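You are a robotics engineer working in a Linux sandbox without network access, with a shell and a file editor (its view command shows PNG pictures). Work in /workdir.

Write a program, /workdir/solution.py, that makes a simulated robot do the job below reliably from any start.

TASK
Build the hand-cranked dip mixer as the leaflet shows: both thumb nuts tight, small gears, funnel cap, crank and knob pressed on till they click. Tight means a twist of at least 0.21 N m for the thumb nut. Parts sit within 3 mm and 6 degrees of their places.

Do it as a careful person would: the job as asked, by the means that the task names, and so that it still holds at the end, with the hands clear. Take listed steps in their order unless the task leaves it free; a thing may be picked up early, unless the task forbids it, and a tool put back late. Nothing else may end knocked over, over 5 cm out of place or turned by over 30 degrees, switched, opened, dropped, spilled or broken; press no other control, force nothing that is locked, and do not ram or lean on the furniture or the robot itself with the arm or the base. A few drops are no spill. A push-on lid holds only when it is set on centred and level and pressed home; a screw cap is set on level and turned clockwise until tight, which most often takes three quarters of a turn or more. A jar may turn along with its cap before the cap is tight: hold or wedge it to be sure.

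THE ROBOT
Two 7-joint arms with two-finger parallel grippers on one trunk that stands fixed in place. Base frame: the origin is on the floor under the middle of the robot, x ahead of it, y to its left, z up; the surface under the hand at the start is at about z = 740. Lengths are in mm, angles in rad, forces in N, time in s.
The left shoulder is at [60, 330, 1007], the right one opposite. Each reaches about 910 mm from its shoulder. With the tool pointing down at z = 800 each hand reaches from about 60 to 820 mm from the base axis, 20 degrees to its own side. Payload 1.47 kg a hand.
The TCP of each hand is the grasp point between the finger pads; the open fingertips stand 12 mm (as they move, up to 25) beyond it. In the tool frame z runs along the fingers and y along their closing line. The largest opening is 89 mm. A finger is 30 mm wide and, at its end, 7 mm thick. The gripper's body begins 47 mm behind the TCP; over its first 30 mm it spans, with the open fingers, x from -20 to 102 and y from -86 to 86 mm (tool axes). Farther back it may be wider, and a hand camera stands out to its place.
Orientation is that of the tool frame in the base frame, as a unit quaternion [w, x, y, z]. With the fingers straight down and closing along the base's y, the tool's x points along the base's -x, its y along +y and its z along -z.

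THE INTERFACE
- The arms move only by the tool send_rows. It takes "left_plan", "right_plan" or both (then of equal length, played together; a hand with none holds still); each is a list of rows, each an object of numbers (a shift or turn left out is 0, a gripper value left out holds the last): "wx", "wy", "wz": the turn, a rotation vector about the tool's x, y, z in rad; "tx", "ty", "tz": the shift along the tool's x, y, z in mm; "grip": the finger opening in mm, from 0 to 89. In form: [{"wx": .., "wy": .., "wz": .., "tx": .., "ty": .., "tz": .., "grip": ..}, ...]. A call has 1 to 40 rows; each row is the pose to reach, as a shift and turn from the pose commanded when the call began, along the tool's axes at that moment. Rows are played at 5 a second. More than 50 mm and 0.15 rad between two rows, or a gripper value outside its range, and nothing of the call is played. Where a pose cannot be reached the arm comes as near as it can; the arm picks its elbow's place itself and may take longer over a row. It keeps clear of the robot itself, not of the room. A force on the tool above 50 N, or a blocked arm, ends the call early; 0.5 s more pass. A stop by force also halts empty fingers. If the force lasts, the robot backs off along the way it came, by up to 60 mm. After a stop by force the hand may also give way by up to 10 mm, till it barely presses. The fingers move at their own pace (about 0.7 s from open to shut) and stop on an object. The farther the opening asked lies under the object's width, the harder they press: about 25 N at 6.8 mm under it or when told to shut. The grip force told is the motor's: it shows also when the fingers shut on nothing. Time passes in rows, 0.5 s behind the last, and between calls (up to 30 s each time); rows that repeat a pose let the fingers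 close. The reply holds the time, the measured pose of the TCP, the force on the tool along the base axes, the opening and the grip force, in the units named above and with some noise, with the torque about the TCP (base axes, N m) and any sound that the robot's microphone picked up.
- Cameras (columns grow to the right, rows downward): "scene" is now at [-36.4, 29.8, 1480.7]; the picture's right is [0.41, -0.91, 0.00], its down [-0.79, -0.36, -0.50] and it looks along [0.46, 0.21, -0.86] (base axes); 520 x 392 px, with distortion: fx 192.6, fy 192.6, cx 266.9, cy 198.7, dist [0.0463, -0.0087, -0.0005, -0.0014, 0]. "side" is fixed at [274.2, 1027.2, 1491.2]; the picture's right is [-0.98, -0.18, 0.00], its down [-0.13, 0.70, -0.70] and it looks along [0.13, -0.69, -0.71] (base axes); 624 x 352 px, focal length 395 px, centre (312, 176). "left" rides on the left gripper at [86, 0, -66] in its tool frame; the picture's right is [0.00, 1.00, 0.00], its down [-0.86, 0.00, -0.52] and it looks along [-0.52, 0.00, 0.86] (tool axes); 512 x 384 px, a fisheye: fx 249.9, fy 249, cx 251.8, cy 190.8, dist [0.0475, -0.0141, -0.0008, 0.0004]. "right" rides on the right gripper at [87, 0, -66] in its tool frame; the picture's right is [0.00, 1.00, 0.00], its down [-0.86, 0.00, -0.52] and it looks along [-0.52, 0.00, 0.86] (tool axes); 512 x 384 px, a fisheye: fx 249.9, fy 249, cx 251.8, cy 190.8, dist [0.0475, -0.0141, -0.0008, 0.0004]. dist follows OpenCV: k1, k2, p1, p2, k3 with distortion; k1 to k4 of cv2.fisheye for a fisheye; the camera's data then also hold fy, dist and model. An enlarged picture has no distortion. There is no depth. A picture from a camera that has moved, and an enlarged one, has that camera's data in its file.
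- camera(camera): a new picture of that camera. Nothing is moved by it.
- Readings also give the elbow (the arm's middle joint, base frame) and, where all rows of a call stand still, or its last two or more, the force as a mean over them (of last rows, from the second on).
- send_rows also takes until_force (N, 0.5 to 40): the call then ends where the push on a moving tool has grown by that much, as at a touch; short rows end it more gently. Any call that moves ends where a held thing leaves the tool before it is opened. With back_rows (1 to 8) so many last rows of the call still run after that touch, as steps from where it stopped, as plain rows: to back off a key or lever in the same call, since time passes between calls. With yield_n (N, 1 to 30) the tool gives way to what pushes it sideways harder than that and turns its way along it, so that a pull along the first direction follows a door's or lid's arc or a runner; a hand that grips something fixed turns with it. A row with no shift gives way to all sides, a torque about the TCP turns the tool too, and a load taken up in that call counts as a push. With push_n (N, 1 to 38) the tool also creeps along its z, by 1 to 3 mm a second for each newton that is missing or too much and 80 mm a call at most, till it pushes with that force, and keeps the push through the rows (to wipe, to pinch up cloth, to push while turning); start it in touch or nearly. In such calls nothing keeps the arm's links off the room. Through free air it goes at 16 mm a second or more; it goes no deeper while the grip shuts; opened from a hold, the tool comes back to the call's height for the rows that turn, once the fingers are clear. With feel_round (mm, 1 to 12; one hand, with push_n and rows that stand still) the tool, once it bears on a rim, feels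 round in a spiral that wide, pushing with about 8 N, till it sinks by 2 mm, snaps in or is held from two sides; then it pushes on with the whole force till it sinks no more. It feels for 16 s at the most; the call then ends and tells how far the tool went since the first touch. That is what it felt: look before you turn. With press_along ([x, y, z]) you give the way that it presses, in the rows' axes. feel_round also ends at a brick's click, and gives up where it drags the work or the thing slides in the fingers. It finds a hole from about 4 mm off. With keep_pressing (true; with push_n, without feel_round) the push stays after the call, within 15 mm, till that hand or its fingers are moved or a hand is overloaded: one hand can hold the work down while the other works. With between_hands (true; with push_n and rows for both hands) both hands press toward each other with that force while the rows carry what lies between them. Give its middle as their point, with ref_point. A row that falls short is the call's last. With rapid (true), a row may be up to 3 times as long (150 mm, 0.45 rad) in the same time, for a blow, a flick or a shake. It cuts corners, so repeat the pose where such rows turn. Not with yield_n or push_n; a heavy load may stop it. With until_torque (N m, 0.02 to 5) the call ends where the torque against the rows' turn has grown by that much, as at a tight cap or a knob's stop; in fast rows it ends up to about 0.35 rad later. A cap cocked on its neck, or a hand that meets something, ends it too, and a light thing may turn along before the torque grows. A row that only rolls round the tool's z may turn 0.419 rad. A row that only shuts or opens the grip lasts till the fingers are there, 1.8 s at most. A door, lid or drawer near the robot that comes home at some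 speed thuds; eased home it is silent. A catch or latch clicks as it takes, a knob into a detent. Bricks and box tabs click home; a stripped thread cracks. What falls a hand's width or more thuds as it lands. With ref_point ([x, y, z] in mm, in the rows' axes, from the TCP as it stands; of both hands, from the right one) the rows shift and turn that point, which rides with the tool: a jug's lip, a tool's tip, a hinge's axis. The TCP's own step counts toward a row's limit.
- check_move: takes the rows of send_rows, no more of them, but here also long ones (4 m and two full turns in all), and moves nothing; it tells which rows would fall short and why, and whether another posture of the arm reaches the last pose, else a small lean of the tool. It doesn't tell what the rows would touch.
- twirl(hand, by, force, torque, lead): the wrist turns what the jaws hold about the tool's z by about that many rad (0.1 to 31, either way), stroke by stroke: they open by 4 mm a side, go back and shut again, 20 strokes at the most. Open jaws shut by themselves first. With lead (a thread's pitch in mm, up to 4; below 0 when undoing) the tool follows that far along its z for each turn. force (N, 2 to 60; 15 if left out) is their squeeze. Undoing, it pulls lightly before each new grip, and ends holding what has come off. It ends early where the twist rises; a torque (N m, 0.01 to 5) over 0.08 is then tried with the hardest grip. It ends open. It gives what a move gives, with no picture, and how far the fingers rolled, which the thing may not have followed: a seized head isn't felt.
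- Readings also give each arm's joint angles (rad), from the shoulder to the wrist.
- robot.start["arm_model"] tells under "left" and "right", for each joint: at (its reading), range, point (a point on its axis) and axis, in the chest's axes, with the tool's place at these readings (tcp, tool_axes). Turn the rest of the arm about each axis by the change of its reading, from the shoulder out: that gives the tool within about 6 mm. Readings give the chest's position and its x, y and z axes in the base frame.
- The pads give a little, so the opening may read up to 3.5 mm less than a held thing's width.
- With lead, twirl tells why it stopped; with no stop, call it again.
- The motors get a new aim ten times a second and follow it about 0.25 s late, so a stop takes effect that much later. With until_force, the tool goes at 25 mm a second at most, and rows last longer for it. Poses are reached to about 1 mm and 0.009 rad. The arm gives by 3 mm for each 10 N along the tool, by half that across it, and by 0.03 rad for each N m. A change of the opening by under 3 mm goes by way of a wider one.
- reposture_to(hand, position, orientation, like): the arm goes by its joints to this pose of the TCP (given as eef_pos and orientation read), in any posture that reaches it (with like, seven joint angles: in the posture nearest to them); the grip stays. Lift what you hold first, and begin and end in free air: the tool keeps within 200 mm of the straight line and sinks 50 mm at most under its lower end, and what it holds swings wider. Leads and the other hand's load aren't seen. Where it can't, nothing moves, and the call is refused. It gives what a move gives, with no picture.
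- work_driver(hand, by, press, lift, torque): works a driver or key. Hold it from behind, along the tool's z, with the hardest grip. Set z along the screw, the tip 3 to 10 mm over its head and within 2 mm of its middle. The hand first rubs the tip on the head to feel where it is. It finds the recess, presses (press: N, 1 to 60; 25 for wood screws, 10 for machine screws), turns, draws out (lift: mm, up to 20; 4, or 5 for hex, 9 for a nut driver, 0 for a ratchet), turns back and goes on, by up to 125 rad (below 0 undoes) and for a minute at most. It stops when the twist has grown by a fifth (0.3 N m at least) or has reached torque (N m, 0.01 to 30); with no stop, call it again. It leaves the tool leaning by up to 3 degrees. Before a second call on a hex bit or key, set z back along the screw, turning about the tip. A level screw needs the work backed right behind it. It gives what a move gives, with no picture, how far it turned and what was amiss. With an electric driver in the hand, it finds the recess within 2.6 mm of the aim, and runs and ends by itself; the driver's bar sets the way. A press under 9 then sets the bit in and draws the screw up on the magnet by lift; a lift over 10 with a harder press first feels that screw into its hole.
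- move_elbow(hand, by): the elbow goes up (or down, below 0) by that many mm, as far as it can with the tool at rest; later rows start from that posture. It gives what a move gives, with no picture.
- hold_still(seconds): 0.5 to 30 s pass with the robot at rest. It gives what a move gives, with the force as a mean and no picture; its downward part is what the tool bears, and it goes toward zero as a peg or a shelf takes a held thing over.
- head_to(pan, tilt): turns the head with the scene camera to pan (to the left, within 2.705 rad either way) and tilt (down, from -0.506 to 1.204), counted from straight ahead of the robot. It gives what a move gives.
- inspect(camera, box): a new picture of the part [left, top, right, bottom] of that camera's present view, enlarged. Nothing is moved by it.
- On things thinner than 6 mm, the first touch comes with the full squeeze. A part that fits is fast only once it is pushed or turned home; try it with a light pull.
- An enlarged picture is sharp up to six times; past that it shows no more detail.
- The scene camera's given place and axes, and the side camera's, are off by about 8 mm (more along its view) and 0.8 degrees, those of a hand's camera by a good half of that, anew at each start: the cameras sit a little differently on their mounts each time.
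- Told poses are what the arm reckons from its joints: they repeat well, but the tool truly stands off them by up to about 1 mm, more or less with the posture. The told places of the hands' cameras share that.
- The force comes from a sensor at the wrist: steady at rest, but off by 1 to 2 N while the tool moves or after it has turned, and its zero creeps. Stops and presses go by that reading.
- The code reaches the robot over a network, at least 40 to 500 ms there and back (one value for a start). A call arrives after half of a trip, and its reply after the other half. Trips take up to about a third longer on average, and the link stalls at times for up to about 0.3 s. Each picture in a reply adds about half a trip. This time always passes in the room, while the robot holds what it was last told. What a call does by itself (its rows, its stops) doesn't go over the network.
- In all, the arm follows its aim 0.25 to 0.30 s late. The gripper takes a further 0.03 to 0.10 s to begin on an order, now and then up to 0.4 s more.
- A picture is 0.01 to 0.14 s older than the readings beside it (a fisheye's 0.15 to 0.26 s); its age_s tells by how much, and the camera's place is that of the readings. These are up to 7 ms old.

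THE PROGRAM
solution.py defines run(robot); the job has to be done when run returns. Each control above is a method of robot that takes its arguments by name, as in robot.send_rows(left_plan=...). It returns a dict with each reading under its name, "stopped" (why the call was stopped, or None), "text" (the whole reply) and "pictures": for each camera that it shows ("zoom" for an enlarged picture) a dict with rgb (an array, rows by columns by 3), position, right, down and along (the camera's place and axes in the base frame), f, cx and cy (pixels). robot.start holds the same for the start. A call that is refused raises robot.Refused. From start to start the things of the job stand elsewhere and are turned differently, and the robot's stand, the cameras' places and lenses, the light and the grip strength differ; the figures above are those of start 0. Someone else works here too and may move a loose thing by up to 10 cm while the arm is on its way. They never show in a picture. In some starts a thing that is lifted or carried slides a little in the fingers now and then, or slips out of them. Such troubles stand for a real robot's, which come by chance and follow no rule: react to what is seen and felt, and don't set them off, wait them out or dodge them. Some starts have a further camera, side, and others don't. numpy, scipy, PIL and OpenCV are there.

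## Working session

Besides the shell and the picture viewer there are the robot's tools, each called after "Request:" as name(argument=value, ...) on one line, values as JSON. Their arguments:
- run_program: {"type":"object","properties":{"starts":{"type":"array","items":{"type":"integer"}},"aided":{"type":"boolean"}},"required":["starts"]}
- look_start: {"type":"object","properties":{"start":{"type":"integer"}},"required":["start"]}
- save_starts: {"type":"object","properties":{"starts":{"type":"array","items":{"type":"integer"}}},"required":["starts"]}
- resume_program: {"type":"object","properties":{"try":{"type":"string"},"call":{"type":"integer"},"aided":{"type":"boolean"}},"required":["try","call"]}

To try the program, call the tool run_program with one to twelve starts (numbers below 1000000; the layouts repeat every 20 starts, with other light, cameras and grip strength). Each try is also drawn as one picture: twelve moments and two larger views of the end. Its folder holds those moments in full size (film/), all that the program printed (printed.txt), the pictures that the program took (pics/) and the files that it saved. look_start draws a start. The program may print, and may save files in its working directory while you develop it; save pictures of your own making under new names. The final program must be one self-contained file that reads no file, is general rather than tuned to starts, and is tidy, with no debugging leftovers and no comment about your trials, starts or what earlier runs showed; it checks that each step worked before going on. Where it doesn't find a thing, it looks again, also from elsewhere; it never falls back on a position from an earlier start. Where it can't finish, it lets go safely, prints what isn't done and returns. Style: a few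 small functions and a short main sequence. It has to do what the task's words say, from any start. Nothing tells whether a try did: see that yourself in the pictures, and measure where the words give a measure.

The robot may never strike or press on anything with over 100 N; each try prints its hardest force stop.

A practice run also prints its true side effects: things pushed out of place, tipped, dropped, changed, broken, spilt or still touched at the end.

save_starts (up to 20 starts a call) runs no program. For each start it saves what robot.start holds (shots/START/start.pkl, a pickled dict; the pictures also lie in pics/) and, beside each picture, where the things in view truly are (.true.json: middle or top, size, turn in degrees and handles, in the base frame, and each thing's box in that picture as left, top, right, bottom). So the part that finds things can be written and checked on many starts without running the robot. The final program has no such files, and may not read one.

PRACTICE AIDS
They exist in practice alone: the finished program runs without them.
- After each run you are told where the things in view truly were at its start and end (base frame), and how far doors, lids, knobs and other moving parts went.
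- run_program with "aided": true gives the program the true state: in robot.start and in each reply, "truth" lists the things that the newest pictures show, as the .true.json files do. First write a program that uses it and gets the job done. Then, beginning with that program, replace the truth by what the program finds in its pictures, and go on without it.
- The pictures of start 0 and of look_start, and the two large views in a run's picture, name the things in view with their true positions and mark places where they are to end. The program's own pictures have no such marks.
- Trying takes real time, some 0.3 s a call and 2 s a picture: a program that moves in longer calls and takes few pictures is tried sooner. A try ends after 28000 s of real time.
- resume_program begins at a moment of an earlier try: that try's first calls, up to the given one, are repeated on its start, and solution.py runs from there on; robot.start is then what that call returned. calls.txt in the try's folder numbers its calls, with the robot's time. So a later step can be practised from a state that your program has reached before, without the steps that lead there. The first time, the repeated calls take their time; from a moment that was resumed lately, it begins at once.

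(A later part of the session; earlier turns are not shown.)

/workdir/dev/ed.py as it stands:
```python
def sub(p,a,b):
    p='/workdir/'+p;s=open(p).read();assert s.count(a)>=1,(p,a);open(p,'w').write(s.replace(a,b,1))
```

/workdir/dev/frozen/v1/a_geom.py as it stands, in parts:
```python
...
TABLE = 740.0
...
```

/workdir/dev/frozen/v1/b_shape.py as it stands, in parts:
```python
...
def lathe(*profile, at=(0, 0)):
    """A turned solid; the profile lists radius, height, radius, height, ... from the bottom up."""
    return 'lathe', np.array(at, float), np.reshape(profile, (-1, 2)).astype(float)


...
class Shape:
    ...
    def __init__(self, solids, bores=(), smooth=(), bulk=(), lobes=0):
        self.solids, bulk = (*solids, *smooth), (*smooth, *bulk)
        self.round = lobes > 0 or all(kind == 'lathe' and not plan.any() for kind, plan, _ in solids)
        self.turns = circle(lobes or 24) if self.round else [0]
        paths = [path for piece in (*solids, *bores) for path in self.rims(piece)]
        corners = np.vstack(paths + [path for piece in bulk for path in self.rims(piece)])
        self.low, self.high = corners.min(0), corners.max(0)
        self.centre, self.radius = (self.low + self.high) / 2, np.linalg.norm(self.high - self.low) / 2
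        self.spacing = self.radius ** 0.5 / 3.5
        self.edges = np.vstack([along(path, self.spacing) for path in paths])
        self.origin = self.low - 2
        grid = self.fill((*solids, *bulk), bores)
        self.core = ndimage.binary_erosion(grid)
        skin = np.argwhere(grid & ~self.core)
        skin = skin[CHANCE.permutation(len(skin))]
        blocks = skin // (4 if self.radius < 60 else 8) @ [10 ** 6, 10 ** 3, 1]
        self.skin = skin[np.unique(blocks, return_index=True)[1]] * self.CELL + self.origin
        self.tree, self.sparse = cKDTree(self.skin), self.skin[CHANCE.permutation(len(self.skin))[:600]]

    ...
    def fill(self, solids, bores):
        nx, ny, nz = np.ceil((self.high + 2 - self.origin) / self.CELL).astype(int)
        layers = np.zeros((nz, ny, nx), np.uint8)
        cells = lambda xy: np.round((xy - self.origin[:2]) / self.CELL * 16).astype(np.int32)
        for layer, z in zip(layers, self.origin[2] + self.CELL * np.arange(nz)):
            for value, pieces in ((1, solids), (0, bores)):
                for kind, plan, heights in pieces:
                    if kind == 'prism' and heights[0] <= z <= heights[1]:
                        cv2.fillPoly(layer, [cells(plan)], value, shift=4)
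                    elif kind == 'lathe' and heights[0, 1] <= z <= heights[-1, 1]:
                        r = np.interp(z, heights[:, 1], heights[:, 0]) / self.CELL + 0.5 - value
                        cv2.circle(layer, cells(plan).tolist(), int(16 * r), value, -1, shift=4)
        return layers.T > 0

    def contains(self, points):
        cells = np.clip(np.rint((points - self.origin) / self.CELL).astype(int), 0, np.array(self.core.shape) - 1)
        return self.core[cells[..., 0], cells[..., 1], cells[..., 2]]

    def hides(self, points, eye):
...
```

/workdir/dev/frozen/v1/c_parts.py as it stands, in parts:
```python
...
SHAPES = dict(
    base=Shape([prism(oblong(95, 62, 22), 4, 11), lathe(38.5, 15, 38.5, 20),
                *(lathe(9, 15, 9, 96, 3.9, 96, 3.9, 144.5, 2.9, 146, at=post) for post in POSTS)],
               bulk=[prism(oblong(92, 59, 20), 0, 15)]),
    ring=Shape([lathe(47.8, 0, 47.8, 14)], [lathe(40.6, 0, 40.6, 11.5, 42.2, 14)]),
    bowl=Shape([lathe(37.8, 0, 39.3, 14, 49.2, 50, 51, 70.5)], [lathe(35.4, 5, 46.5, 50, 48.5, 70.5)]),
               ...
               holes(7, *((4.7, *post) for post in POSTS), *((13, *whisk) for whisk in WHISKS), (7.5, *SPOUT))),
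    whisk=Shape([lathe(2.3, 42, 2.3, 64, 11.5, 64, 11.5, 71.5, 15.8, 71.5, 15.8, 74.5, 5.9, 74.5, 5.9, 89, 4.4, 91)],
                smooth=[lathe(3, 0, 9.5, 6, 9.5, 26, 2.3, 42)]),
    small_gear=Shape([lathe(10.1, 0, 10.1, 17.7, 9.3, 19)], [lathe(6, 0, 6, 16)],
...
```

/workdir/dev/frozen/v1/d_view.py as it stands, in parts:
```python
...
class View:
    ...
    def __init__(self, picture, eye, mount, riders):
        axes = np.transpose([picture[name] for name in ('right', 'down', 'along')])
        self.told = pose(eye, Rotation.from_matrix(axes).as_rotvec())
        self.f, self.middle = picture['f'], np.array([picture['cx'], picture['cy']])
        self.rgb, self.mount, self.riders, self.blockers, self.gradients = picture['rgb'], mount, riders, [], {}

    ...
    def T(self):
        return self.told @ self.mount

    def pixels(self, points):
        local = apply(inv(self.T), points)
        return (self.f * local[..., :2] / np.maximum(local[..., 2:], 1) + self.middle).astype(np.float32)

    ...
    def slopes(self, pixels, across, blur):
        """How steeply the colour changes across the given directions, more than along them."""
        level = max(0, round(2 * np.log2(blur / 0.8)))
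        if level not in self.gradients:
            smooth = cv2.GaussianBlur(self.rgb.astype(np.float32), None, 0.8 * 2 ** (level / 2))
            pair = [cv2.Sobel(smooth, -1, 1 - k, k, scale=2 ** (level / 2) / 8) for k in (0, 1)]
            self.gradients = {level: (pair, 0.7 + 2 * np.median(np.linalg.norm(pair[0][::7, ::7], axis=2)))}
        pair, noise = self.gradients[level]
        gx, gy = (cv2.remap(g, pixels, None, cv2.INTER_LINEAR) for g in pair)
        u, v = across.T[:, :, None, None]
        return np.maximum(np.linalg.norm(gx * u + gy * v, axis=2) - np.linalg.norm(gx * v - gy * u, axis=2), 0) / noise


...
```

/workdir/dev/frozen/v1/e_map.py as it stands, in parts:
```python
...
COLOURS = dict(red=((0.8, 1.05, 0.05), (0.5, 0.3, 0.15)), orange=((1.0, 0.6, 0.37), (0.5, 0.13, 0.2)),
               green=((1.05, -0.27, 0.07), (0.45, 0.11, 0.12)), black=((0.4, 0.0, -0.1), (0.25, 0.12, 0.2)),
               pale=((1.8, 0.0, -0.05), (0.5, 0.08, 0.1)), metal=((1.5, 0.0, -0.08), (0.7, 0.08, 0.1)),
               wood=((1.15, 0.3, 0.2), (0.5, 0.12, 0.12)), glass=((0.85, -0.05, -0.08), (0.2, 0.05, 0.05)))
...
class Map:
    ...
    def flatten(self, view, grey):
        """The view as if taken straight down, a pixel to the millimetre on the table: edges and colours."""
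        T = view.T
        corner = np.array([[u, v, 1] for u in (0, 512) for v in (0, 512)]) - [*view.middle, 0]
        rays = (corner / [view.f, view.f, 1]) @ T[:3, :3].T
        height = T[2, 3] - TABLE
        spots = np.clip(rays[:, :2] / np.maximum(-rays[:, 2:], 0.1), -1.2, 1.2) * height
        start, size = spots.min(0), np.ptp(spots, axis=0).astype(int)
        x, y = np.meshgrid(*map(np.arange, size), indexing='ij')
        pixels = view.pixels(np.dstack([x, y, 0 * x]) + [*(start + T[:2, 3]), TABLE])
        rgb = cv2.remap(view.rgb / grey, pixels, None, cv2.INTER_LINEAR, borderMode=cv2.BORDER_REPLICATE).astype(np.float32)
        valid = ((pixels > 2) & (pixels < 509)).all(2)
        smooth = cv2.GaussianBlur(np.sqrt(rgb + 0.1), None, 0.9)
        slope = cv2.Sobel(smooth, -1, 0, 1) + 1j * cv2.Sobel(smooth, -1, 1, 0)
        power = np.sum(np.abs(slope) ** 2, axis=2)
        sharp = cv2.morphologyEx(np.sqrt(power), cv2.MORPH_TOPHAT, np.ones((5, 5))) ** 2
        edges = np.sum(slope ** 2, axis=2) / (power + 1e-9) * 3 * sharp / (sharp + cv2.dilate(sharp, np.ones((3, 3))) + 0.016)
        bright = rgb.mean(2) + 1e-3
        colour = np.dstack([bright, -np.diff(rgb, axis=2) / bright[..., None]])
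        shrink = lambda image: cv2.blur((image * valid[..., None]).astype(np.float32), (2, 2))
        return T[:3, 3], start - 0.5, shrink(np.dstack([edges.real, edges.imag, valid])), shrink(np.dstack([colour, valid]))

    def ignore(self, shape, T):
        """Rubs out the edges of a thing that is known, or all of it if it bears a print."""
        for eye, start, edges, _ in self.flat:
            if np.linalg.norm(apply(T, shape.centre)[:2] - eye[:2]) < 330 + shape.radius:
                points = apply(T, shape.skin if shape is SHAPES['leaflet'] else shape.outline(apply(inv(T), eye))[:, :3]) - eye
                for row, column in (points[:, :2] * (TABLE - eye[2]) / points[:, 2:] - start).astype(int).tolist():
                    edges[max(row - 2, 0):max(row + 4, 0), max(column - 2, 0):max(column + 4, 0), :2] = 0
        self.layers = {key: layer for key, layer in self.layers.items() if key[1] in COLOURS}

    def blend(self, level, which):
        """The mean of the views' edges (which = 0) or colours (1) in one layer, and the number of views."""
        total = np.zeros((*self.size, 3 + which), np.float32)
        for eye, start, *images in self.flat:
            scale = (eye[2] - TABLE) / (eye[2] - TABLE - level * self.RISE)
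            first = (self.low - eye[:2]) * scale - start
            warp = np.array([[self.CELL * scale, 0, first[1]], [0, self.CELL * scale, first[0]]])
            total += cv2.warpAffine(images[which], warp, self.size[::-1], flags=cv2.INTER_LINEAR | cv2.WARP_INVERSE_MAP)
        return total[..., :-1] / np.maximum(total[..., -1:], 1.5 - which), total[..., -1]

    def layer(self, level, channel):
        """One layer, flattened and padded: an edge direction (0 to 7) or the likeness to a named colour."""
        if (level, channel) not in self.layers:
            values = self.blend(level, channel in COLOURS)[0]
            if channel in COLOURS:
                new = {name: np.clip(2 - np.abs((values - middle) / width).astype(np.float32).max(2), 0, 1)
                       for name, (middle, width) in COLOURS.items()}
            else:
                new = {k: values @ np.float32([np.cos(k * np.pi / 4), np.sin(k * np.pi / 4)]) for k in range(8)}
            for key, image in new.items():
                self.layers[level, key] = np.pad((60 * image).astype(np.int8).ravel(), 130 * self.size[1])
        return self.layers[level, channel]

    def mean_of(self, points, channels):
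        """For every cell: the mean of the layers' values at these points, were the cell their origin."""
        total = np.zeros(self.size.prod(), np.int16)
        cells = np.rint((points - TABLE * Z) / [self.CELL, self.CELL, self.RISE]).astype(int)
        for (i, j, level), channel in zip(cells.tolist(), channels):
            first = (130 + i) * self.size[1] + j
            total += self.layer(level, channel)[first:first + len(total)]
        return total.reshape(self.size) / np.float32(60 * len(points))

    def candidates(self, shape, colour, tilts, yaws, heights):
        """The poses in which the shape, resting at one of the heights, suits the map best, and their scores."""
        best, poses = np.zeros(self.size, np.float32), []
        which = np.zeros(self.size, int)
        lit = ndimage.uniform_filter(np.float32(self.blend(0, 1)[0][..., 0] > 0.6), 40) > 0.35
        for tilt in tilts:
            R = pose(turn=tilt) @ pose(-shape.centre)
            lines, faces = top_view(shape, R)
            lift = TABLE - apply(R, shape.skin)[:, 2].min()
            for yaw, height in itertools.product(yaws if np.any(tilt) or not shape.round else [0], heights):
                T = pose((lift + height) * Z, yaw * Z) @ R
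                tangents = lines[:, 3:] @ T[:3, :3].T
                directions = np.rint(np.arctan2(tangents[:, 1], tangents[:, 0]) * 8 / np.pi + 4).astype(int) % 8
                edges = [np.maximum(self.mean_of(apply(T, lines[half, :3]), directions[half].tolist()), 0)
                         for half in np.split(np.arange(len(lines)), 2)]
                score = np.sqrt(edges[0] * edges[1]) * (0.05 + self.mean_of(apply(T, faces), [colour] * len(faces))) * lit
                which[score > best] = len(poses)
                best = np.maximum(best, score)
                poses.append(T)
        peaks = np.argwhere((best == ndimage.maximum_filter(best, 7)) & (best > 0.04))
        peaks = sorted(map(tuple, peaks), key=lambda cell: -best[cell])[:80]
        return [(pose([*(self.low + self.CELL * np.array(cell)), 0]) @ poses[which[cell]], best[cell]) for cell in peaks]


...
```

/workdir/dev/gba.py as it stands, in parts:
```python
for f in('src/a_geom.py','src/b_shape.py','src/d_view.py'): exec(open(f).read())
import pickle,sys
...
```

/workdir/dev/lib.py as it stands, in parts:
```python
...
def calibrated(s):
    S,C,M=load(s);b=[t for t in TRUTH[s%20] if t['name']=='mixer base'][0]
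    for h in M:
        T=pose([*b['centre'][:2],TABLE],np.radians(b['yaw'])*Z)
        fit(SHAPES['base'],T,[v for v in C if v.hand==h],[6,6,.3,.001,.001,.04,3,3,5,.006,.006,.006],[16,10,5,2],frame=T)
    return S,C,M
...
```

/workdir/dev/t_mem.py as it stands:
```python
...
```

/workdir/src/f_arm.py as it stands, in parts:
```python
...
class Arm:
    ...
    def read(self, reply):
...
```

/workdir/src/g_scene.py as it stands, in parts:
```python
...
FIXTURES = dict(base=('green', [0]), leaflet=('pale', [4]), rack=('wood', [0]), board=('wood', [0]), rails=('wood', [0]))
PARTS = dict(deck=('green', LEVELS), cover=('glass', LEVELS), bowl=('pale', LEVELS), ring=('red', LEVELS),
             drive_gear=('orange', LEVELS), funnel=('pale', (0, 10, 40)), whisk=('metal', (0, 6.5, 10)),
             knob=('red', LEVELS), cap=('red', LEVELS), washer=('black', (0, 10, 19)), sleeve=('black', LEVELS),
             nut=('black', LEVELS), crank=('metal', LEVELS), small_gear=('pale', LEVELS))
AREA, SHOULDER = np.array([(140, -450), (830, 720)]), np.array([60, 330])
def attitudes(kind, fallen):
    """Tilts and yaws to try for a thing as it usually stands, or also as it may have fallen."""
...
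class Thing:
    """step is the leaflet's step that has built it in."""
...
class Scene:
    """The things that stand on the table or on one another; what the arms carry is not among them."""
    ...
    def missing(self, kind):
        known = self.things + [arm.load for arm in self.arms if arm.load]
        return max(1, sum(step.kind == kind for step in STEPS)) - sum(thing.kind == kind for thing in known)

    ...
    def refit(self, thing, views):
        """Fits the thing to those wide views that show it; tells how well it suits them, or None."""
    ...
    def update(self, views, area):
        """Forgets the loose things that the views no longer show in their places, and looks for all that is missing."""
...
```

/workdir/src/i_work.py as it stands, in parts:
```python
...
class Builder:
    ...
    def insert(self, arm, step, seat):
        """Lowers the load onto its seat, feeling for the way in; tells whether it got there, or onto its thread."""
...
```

```bash
cd /workdir && cat dev/lib.py dev/t_scene.py dev/t_plan.py dev/t_mem.py dev/t_rest.py dev/resume.sh dev/lg.sh dev/sh.py dev/ed.py; free -m
```

```text
import glob,pickle,sys,time
for f in sorted(glob.glob('/workdir/src/*.py')): exec(compile(open(f).read(),f,'exec'))
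np.set_printoptions(precision=2,suppress=True,linewidth=200)
cv2.setNumThreads(1)
NAMES={'bowl ring':'ring','dip bowl':'bowl','drive gear':'drive_gear','feed funnel':'funnel','gear cover':'cover','gear deck':'deck','mixer base':'base','mixer whisk':'whisk','small gear':'small_gear','spacer sleeve':'sleeve','thrust washer':'washer','thumb nut':'nut'}
def draw(v,shape,T,im=None,s=1,col=(0,255,255)):
    im=cv2.resize(v.rgb,None,fx=s,fy=s,interpolation=cv2.INTER_CUBIC) if im is None else im
    L=shape.outline(apply(inv(T),v.T[:3,3]));p=apply(T,L[:,:3]);p=p[v.shows(p)]
    for u in (v.pixels(p)+.5)*s-.5: cv2.circle(im,(u*16).astype(int).tolist(),12,col,-1,cv2.LINE_AA,4)
    return im
def survey(s):
    FM=pickle.load(open('/workdir/dev/mounts.pkl','rb'))
    return [View(p,FM[s,p['hand']]) for p in pickle.load(open(f'/workdir/dev/S/{s}.pkl','rb')) if p['tag']=='survey']
def grid(ims,n,sz=None,f='/workdir/dev/o.png'):
    ims=[cv2.resize(i,(sz,sz),interpolation=cv2.INTER_AREA) for i in ims] if sz else list(ims)
    while len(ims)%n: ims.append(ims[0]*0)
    cv2.imwrite(f,np.vstack([np.hstack(ims[i:i+n]) for i in range(0,len(ims),n)])[...,::-1])
TRUTH=pickle.load(open('/workdir/dev/truth.pkl','rb'))
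def load(s):
    f=sorted(glob.glob(f'/workdir/runs/*_start{s}/P.pkl'))[-1];M={'left':np.eye(4),'right':np.eye(4)};out={'survey':[],'cal':[]}
    for p in pickle.load(open(f,'rb')):
        fin=pose([0,p['w']/2,tip_of(p['w'])]);v=View(p,apply(p['tool'],CAMERA),M[p['hand']],[(FINGER,p['tool']@pose(turn=t*Z)@fin) for t in(0,np.pi)]);v.hand=p['hand'];out[p['tag']].append(v)
    return out['survey'],out['cal'],M
def calibrated(s):
    S,C,M=load(s);b=[t for t in TRUTH[s%20] if t['name']=='mixer base'][0]
    for h in M:
        T=pose([*b['centre'][:2],TABLE],np.radians(b['yaw'])*Z)
        fit(SHAPES['base'],T,[v for v in C if v.hand==h],[6,6,.3,.001,.001,.04,3,3,5,.006,.006,.006],[16,10,5,2],frame=T)
    return S,C,M
def truth(s,kind): return [t for t in TRUTH[s%20] if NAMES.get(t['name'])==kind]
def ortho(S,z=750,lo=(140,-450),hi=(860,720),s=1.5):
    x,y=np.meshgrid(np.arange(hi[0],lo[0],-1/s),np.arange(hi[1],lo[1],-1/s),indexing='ij');P=np.dstack([x,y,0*x+z])
    best=np.full(x.shape,1e9);im=np.zeros((*x.shape,3),np.uint8)
    for v in S:
        px=v.pixels(P);ok=((px>2)&(px<509)).all(2);d=np.hypot(x-v.T[0,3],y-v.T[1,3]);u=ok&(d<best)
        im[u]=cv2.remap(v.rgb,px,None,cv2.INTER_LINEAR)[u];best[u]=d[u]
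    for X_ in range(200,900,100): cv2.putText(im,str(X_),(0,int((hi[0]-X_)*s)),0,.5,(0,0,255))
    for Y_ in range(-400,800,100): cv2.putText(im,str(Y_),(int((hi[1]-Y_)*s),12),0,.5,(0,0,255))
    return im
STARTS=[40,21,22,43,24,25,46,27,28,29,30,31,32,33,34,35,36,37,38,39]
def close12(tag):
    P=pickle.load(open('/workdir/dev/close12.pkl','rb'));M,D=pickle.load(open('/workdir/dev/d12.pkl','rb'))[:2]
    vs=[View(p,M[p['hand']].copy()) for p in P if p['tag']==tag][:3];return vs,[d[1] for d in D.values() if d[0]==tag][0]
def unpack(vs):
    out=[]
    for told,mount,f,mid,jpg,bl in vs:
        v=View.__new__(View);v.told,v.mount,v.f,v.middle,v.rgb,v.gradients=told,mount,f,mid,cv2.imdecode(jpg,1),{}
        v.riders=[(FINGER if k=='finger' else SHAPES[k],P) for k,P in bl];v.blockers=[];out.append(v)
    return out
def loadfit(run,n):
    k,T,T2,spread,reaches,frame,vs,grp=pickle.load(open(glob.glob(f'/workdir/runs/{run}*/fit{n:03d}.pkl')[0],'rb'))
    return k,T,T2,spread,reaches,frame,unpack(vs),grp
exec(open('/workdir/dev/lib.py').read())
_s=Scene.search
def search(self,k,ch,th):
    n=len(self.things);_r=self.refit;ms=[]
    self.refit=lambda t,v:(ms.append((t,_r(t,v))),ms[-1][1])[1]
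    _s(self,k,ch,th);del self.refit
    if th: print('   ',k,[(t.centre.round().astype(int).tolist(),round(np.degrees(angle(t.T[:3,2],Z))),round(float(dict(ms)[t]),2)) for t in self.things[n:]],'others',sorted([round(float(m or 0),2) for t,m in ms if t not in self.things])[::-1][:3])
Scene.search=search
for s in map(int,sys.argv[1:]):
    S,C,M=calibrated(s);t=time.time();sc=Scene([]);sc.update(S,AREA);bad=[]
    for k in PARTS:
        if sc.missing(k): bad.append('missing '+k)
        for tr in truth(s,k):
            if not sc.of(k): continue
            th=min(sc.of(k),key=lambda x:np.linalg.norm(x.centre-tr['centre']));e=np.linalg.norm(th.centre-tr['centre']);tl=np.degrees(angle(th.T[:3,2],Z))
            if e>5 or abs(tl-tr['tilt'])>10: bad.append(f"{k} e{e:.0f} tilt {tl:.0f}/{tr['tilt']}")
    print(s,round(time.time()-t),[k for k in FIXTURES if sc.missing(k)],bad,flush=True)
    pickle.dump([(t.kind,t.T) for t in sc.things],open(f'/workdir/dev/sc{s%20}.pkl','wb'))
exec(open('/workdir/dev/lib.py').read())
class R:
    Refused=Exception
def setup(l):
    r=R();r.start=pickle.load(open(f'/workdir/shots/{l}/start.pkl','rb'));b=Builder(r)
    b.scene.things=[Thing(*t) for t in pickle.load(open(f'/workdir/dev/sc{l}.pkl','rb'))]
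    b.scene.table=Delaunay(np.vstack([t.points[::40,:2] for t in b.scene.things]))
    for t in b.scene.things: t.T=raised(t.T,max(0,TABLE-t.points[:,2].min())*t.loose)
    base,=b.scene.of('base');base.T=base.T@pose(turn=np.pi*Z*(base.T[0,1]<0));return b
def show(p): return p and f'{p.arm.side[0].upper()}{np.degrees(p.grip.tilt):.0f}:{p.cost:.0f}'
def dry(b,out):
    def fetch(thing,seats,steepest=np.pi):
        p=choose(b.arms,thing,seats,b.room(thing),steepest);out.append(f'{thing.kind[:6]}{">" if seats and seats[0][2,3]<TABLE+1 or len(seats)!=1 else " "}{show(p)}')
        if p: thing.T=raised(p.give,-2);b.last=thing;return p.arm
    b.fetch=fetch;b.set_down=lambda arm:out.append(f'[{b.last.centre.round().astype(int).tolist()}]');b.scan=lambda p:None;b.sweep=lambda:1/0
if __name__=='__main__':
  for l in map(int,sys.argv[1:]):
    b=setup(l);sc=b.scene;out=[];t0=time.time();dry(b,out)
    try:
        b.clear_site()
        for st in STEPS:
            if sc.missing(st.kind): out.append('MISSING '+st.kind);sc.things.append(Thing(st.kind,sc.seat(st)[0]));sc.things[-1].step=st;continue
            b.fetch_for(st);b.last.step=st
    except Trouble as t: out.append('TROUBLE '+str(t))
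    print(l,'%.0fs'%(time.time()-t0),' '.join(out),flush=True)
import resource
import time;T0=time.time()
import cv2,scipy.spatial.transform,scipy.ndimage;rss('imports')
exec(open('/workdir/dev/lib.py').read());rss('shapes')
print({k:s.core.nbytes>>20 for k,s in SHAPES.items() if s.core.nbytes>1e6})
S,C,M=calibrated(int(sys.argv[1]));rss('views')
_i=Map.__init__
def i(s,*a): _i(s,*a);rss('map');print(sum(f[2].nbytes+f[3].nbytes for f in s.flat)>>20,s.flat[0][2].shape,s.flat[3][2].shape);globals()['CH']=s
Map.__init__=i
sc=Scene([]);sc.update(S,AREA);rss('update');print(len(CH.layers),sum(l.nbytes for l in CH.layers.values())>>20,[k for k in PARTS if sc.missing(k)])
exec(open('/workdir/dev/t_plan.py').read().split("if __name__")[0])
def restore(f,l):
    r=R();r.start=pickle.load(open(f'/workdir/shots/{l}/start.pkl','rb'));b=Builder(r);s=pickle.load(open(f,'rb'))
    for a,d in zip(b.arms,s['arms']): a.__dict__.update(d)
    for k,T,n in s['things']:
        t=Thing(k,T);t.step=None if n is None else STEPS[n];b.scene.things.append(t)
    b.scene.table=Delaunay(s['table']);return b
def trace(b):
    def jump(arm):
        def f(goal,joints):
            T,P,_=arm.chain(joints);print('   ',arm.side,'tcp',T[:3,3].round(),'z',T[:3,2].round(1),'x',T[:3,0].round(1),'elbow',P[3].round(),'wrist',(T[:3,3]-247*T[:3,2]).round(),joints.round(1));arm.tool,arm.joints=goal,joints;return dict(stopped=None)
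        return f
    for a in b.arms: a.jump=jump(a);a.look=lambda *x,**k:print('    look')
if __name__=='__main__':
  for f,l,k in ((glob.glob('/workdir/runs/017_start69/state00_140.pkl')[0],9,0),(glob.glob('/workdir/runs/017_start60/state04_444.pkl')[0],0,4)):
    b=restore(f,l);trace(b);st=STEPS[k];th=b.find(st);print(th.kind,th.centre,[a.tool[:3,3] for a in b.arms])
    p=choose(b.arms,th,[b.scene.seat(st)[0]],b.room(th)) or choose(b.arms,th,b.scene.free_places(th),b.room(th));print(show(p))
    b.close_views(p.arm,p.take@p.grip.T,th,th.centre,th.shape.radius+12)
#!/bin/bash
# usage: dev/resume.sh runs/NNN_startK/stateNN_CALL.pkl [extra.py] : builds solution.py with that state embedded
cd /workdir; python3 - "$1" > /tmp/resume.py <<'P'
import sys,pickle,zlib,base64,re
s=pickle.load(open(sys.argv[1],'rb'));s['call']=int(re.findall(r'_(\d+)\.pkl',sys.argv[1])[0])
print('RESUME=%r'%base64.b64encode(zlib.compress(pickle.dumps(s))).decode())
P
shift; dev/build.sh dev/x_debug.py /tmp/resume.py "$@"
#!/bin/bash
# compact log: dev/lg.sh RUN [from-step] [to-step]
awk -v a="${2:--1}" -v b="${3:-99}" 'BEGIN{s=-1} /==== STEP/{s=$5} s>=a && s<=b' /workdir/runs/$1*/log.txt | grep -v "{'grip'" | sed -E "s/stopped in row ([0-9]+) \((left|right) hand\): the force on the tool changed by as.*/STOP\1/; s/send_rows //; s/'//g; s/ +/ /g; s/\[ /[/g; s/ \]/]/g; s/until_force/uf/; s/ g [0-9.]+//; s/ t[0-9]+\]/]/" | cut -c1-${W:-200}
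# contact sheet: python3 dev/sh.py RUN n n n ...  (fit numbers)
import sys,glob,cv2,numpy as np
d=glob.glob(f'/workdir/runs/{sys.argv[1]}*')[0];t=[]
for n in sys.argv[2:]:
    im=cv2.imread(f'{d}/fit{int(n):03d}.jpg');t+=[im[:,i:i+400] for i in range(0,im.shape[1],400)]
while len(t)%4: t.append(t[0]*0)
cv2.imwrite('/workdir/dev/o.png',np.vstack([np.hstack(t[i:i+4]) for i in range(0,len(t),4)]))
def sub(p,a,b):
    p='/workdir/'+p;s=open(p).read();assert s.count(a)>=1,(p,a);open(p,'w').write(s.replace(a,b,1))
               total        used        free      shared  buff/cache   available
Mem:            3984         355        3545          13         314        3629
Swap:              0           0           0
```

```bash
cd /workdir && cp -r src dev/frozen/v2 && cat > /tmp/e1.py <<'P'
import sys;sys.path.insert(0,'dev')
from ed import sub
# shapes: packed cores
sub('src/b_shape.py','''        self.core = ndimage.binary_erosion(grid)
        skin = np.argwhere(grid & ~self.core)
''','''        core = ndimage.binary_erosion(grid)
        self.size, self.core = np.array(core.shape), np.packbits(core, bitorder='little')
        skin = np.argwhere(grid ^ core)
''')
sub('src/b_shape.py','''        cells = np.clip(np.rint((points - self.origin) / self.CELL).astype(int), 0, np.array(self.core.shape) - 1)
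        return self.core[cells[..., 0], cells[..., 1], cells[..., 2]]
''','''        bits = np.ravel_multi_index(np.rint((points - self.origin) / self.CELL).astype(int).T, self.size, mode='clip').T
        return self.core[bits >> 3] >> (bits & 7) & 1 > 0
''')
sub('src/b_shape.py','return layers.T > 0','return layers.view(bool).T')
# views: gradients on a crop
sub('src/d_view.py',"self.blockers, self.gradients = picture['rgb']","self.blockers, self.noise = picture['rgb']")
s=open('src/d_view.py').read()
a=s.index('        level = max(0, round(2 * np.log2(blur');b=s.index('        u, v = across.T')
s=s[:a]+'''        def gradients(image):
            smooth = cv2.GaussianBlur(image.astype(np.float32), None, 0.8 * scale)
            return [cv2.Sobel(smooth, -1, 1 - k, k, scale=scale / 8) for k in (0, 1)]

        scale = 2 ** (max(0, round(2 * np.log2(blur / 0.8))) / 2)
        if scale not in self.noise:
            self.noise[scale] = 0.7 + 2 * np.median(np.linalg.norm(gradients(self.rgb)[0][::7, ::7], axis=2))
        low = np.maximum(pixels.min((0, 1)) - 4 * scale, 0).astype(int)
        high = (pixels.max((0, 1)) + 4 * scale).astype(int)
        gx, gy = (cv2.remap(g, np.float32(pixels - low), None, cv2.INTER_LINEAR)
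                  for g in gradients(self.rgb[low[1]:high[1], low[0]:high[0]]))
'''+s[b:]
s=s.replace('''        return np.maximum(np.linalg.norm(gx * u + gy * v, axis=2) - np.linalg.norm(gx * v - gy * u, axis=2), 0) / noise''',
'''        excess = np.linalg.norm(gx * u + gy * v, axis=2) - np.linalg.norm(gx * v - gy * u, axis=2)
        return np.maximum(excess, 0) / self.noise[scale]''')
open('src/d_view.py','w').write(s)
# map
sub('src/e_map.py','''        shrink = lambda image: cv2.blur((image * valid[..., None]).astype(np.float32), (2, 2))
        return T[:3, 3], start - 0.5, shrink(np.dstack([edges.real, edges.imag, valid])), shrink(np.dstack([colour, valid]))
''','''        pack = lambda *parts: np.uint8(np.clip(100.5 + 50 * cv2.blur(np.dstack([*parts, valid]) * valid[..., None], (2, 2)), 0, 255))
        return T[:3, 3], start - 0.5, pack(edges.real, edges.imag), pack(colour)
''')
sub('src/e_map.py','edges and colours."""','edges and colours, as bytes."""')
sub('src/e_map.py','max(column + 4, 0), :2] = 0','max(column + 4, 0), :2] = 100')
s=open('src/e_map.py').read()
a=s.index('    def blend(');b=s.index('    def candidates(')
s=s[:a]+'''    def blend(self, level, which):
        """The mean of the views' edges (which = 0) or colours (1) in one layer."""
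        total = np.full((*self.size, 3 + which), -100 * len(self.flat), np.int16)
        for eye, start, *images in self.flat:
            scale = (eye[2] - TABLE) / (eye[2] - TABLE - level * self.RISE)
            first = (self.low - eye[:2]) * scale - start
            warp = np.array([[self.CELL * scale, 0, first[1]], [0, self.CELL * scale, first[0]]])
            total += cv2.warpAffine(images[which], warp, self.size[::-1], flags=cv2.INTER_LINEAR | cv2.WARP_INVERSE_MAP,
                                    borderValue=(100,) * 4)
        return total[..., :-1] / np.maximum(total[..., -1:], 75 - 50 * which, dtype=np.float32)

    def layer(self, level, channel):
        """One layer, flattened: an edge direction (0 to 3) or the likeness to a named colour."""
        if (level, channel) not in self.layers:
            values = self.blend(level, channel in COLOURS)
            if channel in COLOURS:
                middle, width = np.float32(COLOURS[channel])
                new = {channel: np.clip(2 - np.abs((values - middle) / width).max(2), 0, 1)}
            else:
                new = {k: values @ np.float32([np.cos(k * np.pi / 4), np.sin(k * np.pi / 4)]) for k in range(4)}
            self.layers.update({(level, key): np.int8(60 * image).ravel() for key, image in new.items()})
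        return self.layers[level, channel]

    def mean_of(self, points, channels):
        """For every cell: the mean of the layers' values at these points, were the cell their origin."""
        total = np.zeros(self.size.prod(), np.int16)
        cells = np.rint((points - TABLE * Z) / [self.CELL, self.CELL, self.RISE]).astype(int)
        for (i, j, level), channel in zip(cells.tolist(), channels):
            shift, crosswise = i * self.size[1] + j, channel in range(4, 8)
            values = self.layer(level, channel - 4 if crosswise else channel)[max(shift, 0):len(total) + min(shift, 0)]
            part = total[max(-shift, 0):][:len(values)]
            (np.subtract if crosswise else np.add)(part, values, out=part)
        return total.reshape(self.size) / np.float32(60 * len(points))

'''+s[b:]
s=s.replace('self.blend(0, 1)[0][..., 0]','self.blend(0, 1)[..., 0]')
open('src/e_map.py','w').write(s)
sub('dev/lib.py','v.gradients=','v.noise=')
P
python3 /tmp/e1.py; export OMP_NUM_THREADS=1 OPENBLAS_NUM_THREADS=1; python3 dev/t_mem.py 33
```

```text
imports now 77 peak 77 t 0
shapes now 172 peak 180 t 3
{'base': 3, 'deck': 1, 'rack': 1, 'board': 1}
views now 175 peak 180 t 4
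map now 263 peak 263 t 6
63 (416, 508, 3) (559, 484, 3)
update now 284 peak 284 t 38
253 48 []
```

```bash
cd /workdir && cat > /tmp/e2.py <<'P'
import sys;sys.path.insert(0,'dev')
from ed import sub
sub('src/c_parts.py','''lathe(2.3, 42, 2.3, 64, 11.5, 64, 11.5, 71.5, 15.8, 71.5, 15.8, 74.5, 5.9, 74.5, 5.9, 89, 4.4, 91)],
                smooth=[lathe(3, 0, 9.5, 6, 9.5, 26, 2.3, 42)]),''','''lathe(2.3, 46, 2.3, 64, 11.5, 64, 11.5, 71.5, 15.8, 71.5, 15.8, 74.5, 5.9, 74.5, 5.9, 89, 4.4, 91)],
                smooth=[lathe(3, 0, 10.2, 9.5, 10.2, 30, 2.3, 46)]),''')
P
python3 /tmp/e2.py; export OMP_NUM_THREADS=1 OPENBLAS_NUM_THREADS=1; (python3 dev/t_scene.py 33 40 43 > /tmp/a.log &  python3 dev/t_scene.py 38 25 30 > /tmp/b.log; wait); cat /tmp/a.log /tmp/b.log; grep -B4 -E '^(33|40|38|43|25|30) ' dev/scene.log | tail -30
```

```text
    drive_gear [([349, -314, 775], 14, 0.45)] others [0.22, 0.2, 0.17]
33 41 [] []
    cover [([577, 550, 764], 1, 0.42)] others [0.45, 0.39, 0.32]
    whisk [([406, 101, 755], 90, 0.32)] others [0.26, 0.21, 0.21]
40 48 [] []
    cover [([612, 490, 765], 1, 0.63)] others [0.33, 0.29, 0.19]
    sleeve [([316, -114, 750], 91, 0.57)] others [0.65, 0.51, 0.45]
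43 48 [] []
    whisk [([558, 11, 760], 78, 0.45)] others [0.29, 0.25, 0.22]
    cap [] others []
38 43 [] ['missing cap']
    cover [([588, 524, 764], 7, 0.63)] others [0.36, 0.33, 0.3]
25 43 [] []
    cover [([515, 352, 764], 1, 0.55)] others [0.33, 0.29, 0.25]
30 43 [] []
40 65 [] []
--
    drive_gear [([534, -29, 778], 1, 0.42)] others [0.19, 0.15]
22 55 [] []
    cover [([612, 490, 765], 1, 0.64)] others [0.33, 0.28, 0.25]
    sleeve [([316, -115, 750], 91, 0.57)] others [0.64, 0.51, 0.45]
43 61 [] ['small_gear e9 tilt 5/43']
    cover [([529, 605, 761], 5, 0.53)] others [0.38, 0.36, 0.35]
    drive_gear [([248, -255, 768], 1, 0.69)] others [0.22, 0.19, 0.19]
24 65 [] []
    cover [([588, 525, 754], 2, 0.41)] others [0.36, 0.33, 0.26]
25 54 [] ['cover e11 tilt 2/8']
--
28 71 [] []
    drive_gear [([333, -255, 776], 17, 0.67)] others [0.21, 0.16, 0.15]
29 57 [] []
    cover [([515, 352, 764], 1, 0.55)] others [0.33, 0.25, 0.23]
30 60 [] []
--
31 61 [] []
32 44 [] []
    drive_gear [([349, -314, 775], 13, 0.45)] others [0.38, 0.36, 0.34]
    small_gear [([567, -438, 763], 106, 0.52)] others [0.46, 0.44, 0.4]
33 65 [] ['small_gear e234 tilt 5/0']
--
    drive_gear [([578, -275, 768], 1, 0.57)] others [0.3, 0.22, 0.21]
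37 54 [] []
    whisk [([558, 11, 760], 77, 0.44)] others [0.29, 0.28, 0.25]
    cap [] others []
38 64 [] ['missing cap']
```

```bash
cd /workdir && cp -r src dev/frozen/v3 && sed 's#/workdir/src/#/workdir/dev/frozen/v3/#' dev/lib.py > /tmp/lib3.py && cat > /tmp/t_sc.py <<'P'
exec(open('/tmp/lib3.py').read())
OUT=[]
def search(self, kind, chart, thorough):
    (colour, heights), found = {**FIXTURES, **PARTS}[kind], []
    possible = lambda thing: kind in FIXTURES or not any(map(thing.overlaps, self.things))
    guesses = chart.candidates(SHAPES[kind], colour, *attitudes(kind, thorough), heights)
    guesses = ((thing, score) for T, score in guesses if possible(thing := Thing(kind, T)))
    rec=[]
    for thing, score in itertools.islice(guesses, 10 if thorough else 4):
        match = self.refit(thing, chart.views) or 0
        rec.append((thing,score,match))
        if match > (0.2 if kind in FIXTURES else 0.3) and score * match > (0.02 if thorough or kind in FIXTURES else 0.13):
            found.append((score * match, thing))
    for _, thing in sorted(found, key=lambda entry: -entry[0]):
        if self.missing(kind) and possible(thing):
            self.things.append(thing)
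    OUT.extend((S_,kind,thorough,t.T,t.centre,float(sc),float(m),t in self.things) for t,sc,m in rec)
Scene.search=search
for S_ in map(int,sys.argv[2:]):
    S,C,M=calibrated(S_);sc=Scene([]);sc.update(S,AREA)
    pickle.dump([(t.kind,t.T) for t in sc.things],open(f'/workdir/dev/sc{S_%20}.pkl','wb'))
    pickle.dump(OUT,open(sys.argv[1],'wb'))
P
export OMP_NUM_THREADS=1 OPENBLAS_NUM_THREADS=1; (nohup python3 /tmp/t_sc.py /tmp/scA.pkl 40 21 22 43 24 25 46 27 28 29 > /tmp/a.log 2>&1 &); (nohup python3 /tmp/t_sc.py /tmp/scB.pkl 30 31 32 33 34 35 36 37 38 39 > /tmp/b.log 2>&1 &) ; cat dev/inhand.py; for r in 017_start60 017_start72 017_start69; do echo $r; grep -E 'TROUBLE|REFUSED' runs/$r/log.txt | cut -c1-150 | head -12; done
```

```text
import re,sys,glob,collections,numpy as np
for d in sorted(glob.glob(f'/workdir/runs/{sys.argv[1]}*')):
    G=collections.OrderedDict()
    for l in open(d+'/log.txt'):
        m=re.match(r'\[(\d+) t\d+\] +fit#(\d+) (\w+) 1 m ([\d.]+) d \[(.*?)\] deg \[(.*?)\]',l)
        if m: G.setdefault(m[1],[]).append((m[3],int(m[2]),float(m[4]),np.array(m[5].split(),float),np.array(m[6].split(),float)))
    out=[]
    for c,g in G.items():
        if len(g)==5: out.append(f"{g[0][0][:5]}#{g[0][1]} {g[0][2]:.2f}({g[0][3][0]:.1f},{g[0][3][2]:.1f}) {g[1][2]:.2f}({g[1][3][0]:.1f},{g[1][3][2]:.1f},{g[1][4][1]:.0f}) {max(x[2] for x in g[2:]):.2f}")
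    if out: print(d[-2:],' | '.join(out))
017_start60
[158 t331] TROUBLE the whisk has slipped out of the fingers
[202 t424] TROUBLE the whisk has slipped out of the fingers
[222 t463] TROUBLE no clear way
[450 t892] REFUSED reposture_to it found no way there; nothing moved
[450 t892] TROUBLE refused: it found no way there; nothing moved
[477 t947] TROUBLE the whisk is not where it was
[592 t1136] TROUBLE no whisk is in sight
[714 t1391] TROUBLE the whisk is not where it was
[738 t1438] TROUBLE the whisk is not where it was
[760 t1483] REFUSED reposture_to it found no way there; nothing moved
[760 t1483] TROUBLE refused: it found no way there; nothing moved
[781 t1521] REFUSED reposture_to it found no way there; nothing moved
017_start72
[416 t810] TROUBLE the whisk does not go home
[791 t1469] TROUBLE the sleeve has slipped out of the fingers
017_start69
[146 t272] REFUSED reposture_to it found no way there; nothing moved
[146 t272] TROUBLE refused: it found no way there; nothing moved
[172 t317] REFUSED reposture_to it found no way there; nothing moved
[172 t317] TROUBLE refused: it found no way there; nothing moved
[202 t365] REFUSED reposture_to it found no way there; nothing moved
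[202 t365] TROUBLE refused: it found no way there; nothing moved
[501 t882] TROUBLE the small_gear is no longer where it was
[501 t882] TROUBLE no clear way
[501 t882] TROUBLE no clear way
[501 t882] TROUBLE no clear way
[501 t882] TROUBLE no clear way
[501 t882] TROUBLE no clear way
```

```bash
cd /workdir && python3 dev/inhand.py 017_start72 | head -70
```

```text
72 crank#17 0.60(0.5,0.1) 0.65(1.0,-0.5,1) 0.65 | crank#22 0.60(-0.2,-0.2) 0.60(0.1,-0.4,0) 0.60 | ring#31 0.79(0.0,0.2) 0.79(0.1,0.1,-0) 0.79 | ring#38 0.76(0.0,0.3) 0.77(0.1,0.3,-0) 0.77 | bowl#50 0.46(0.2,-0.6) 0.45(-0.6,-0.8,1) 0.46 | bowl#57 0.45(0.3,-0.2) 0.46(0.1,-0.7,0) 0.46 | deck#70 0.86(-0.3,-0.2) 0.87(-0.3,-0.4,0) 0.87 | deck#77 0.61(-0.5,-1.8) 0.86(-0.3,3.7,0) 0.86 | whisk#90 0.47(0.4,-0.0) 0.61(1.3,-1.1,-1) 0.62 | whisk#97 0.56(0.2,-0.0) 0.59(-0.0,0.2,2) 0.67 | whisk#104 0.50(-0.5,0.2) 0.55(-0.9,0.8,0) 0.64 | whisk#111 0.52(0.1,0.1) 0.63(0.3,-0.2,-2) 0.63 | whisk#116 0.60(-0.2,0.1) 0.63(-0.1,0.0,-1) 0.62 | whisk#125 0.55(0.5,-0.1) 0.61(1.1,-0.9,-0) 0.63 | whisk#132 0.60(-0.2,-0.2) 0.61(0.2,-0.7,-0) 0.62 | whisk#144 0.48(1.0,-0.1) 0.59(1.1,-0.2,-0) 0.61 | whisk#151 0.56(-0.4,-0.1) 0.58(-0.2,-0.3,-0) 0.58 | small#163 0.71(-0.3,-0.2) 0.74(-0.1,-0.4,-1) 0.74 | small#170 0.56(1.6,0.5) 0.63(1.0,1.2,0) 0.64 | small#182 0.60(-0.4,-0.1) 0.63(0.1,-0.5,1) 0.63 | small#189 0.61(0.2,0.1) 0.63(0.4,-0.1,1) 0.62 | washe#201 0.50(0.3,0.2) 0.73(0.4,-0.0,2) 0.73 | washe#208 0.73(-0.3,-0.2) 0.74(-0.1,-0.3,-0) 0.74 | drive#220 0.63(-0.0,-0.1) 0.63(0.0,-0.1,0) 0.63 | drive#227 0.62(0.1,0.1) 0.62(0.1,0.1,-0) 0.62 | sleev#239 0.58(0.4,-0.1) 0.70(0.8,-0.5,-0) 0.71 | sleev#246 0.73(0.3,0.1) 0.73(0.3,0.0,-0) 0.73 | sleev#275 0.66(0.2,-0.2) 0.71(0.6,-0.6,-0) 0.71 | sleev#284 0.47(-0.2,-0.2) 0.68(0.8,-1.4,-1) 0.69 | sleev#291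 0.72(0.3,0.0) 0.72(0.4,-0.0,-0) 0.71 | cover#321 0.74(-0.1,-0.1) 0.74(-0.1,-0.2,0) 0.74 | cover#328 0.76(0.2,0.1) 0.77(0.2,0.1,0) 0.77 | nut#343 0.57(0.0,0.0) 0.65(-0.0,0.2,-1) 0.66 | nut#350 0.56(-0.0,-0.3) 0.79(0.7,-1.2,-1) 0.80 | nut#366 0.75(-0.1,0.0) 0.80(-0.2,0.2,-1) 0.80 | nut#373 0.82(0.2,0.1) 0.82(0.1,0.2,0) 0.82 | funne#387 0.57(0.8,0.1) 0.63(0.8,0.2,-0) 0.64 | funne#394 0.64(-0.0,-0.1) 0.63(0.1,-0.3,0) 0.64 | cap#406 0.75(0.2,0.1) 0.75(0.1,0.2,0) 0.75 | cap#413 0.74(-0.0,0.0) 0.74(-0.0,0.0,0) 0.74 | crank#423 0.53(0.9,0.1) 0.54(1.2,-0.2,0) 0.54 | crank#430 0.63(-0.2,-0.2) 0.64(-0.1,-0.3,-0) 0.64 | knob#442 0.46(0.3,-0.3) 0.57(1.0,-1.1,-0) 0.59 | knob#449 0.33(-0.4,-0.4) 0.54(0.3,-1.5,0) 0.55
```

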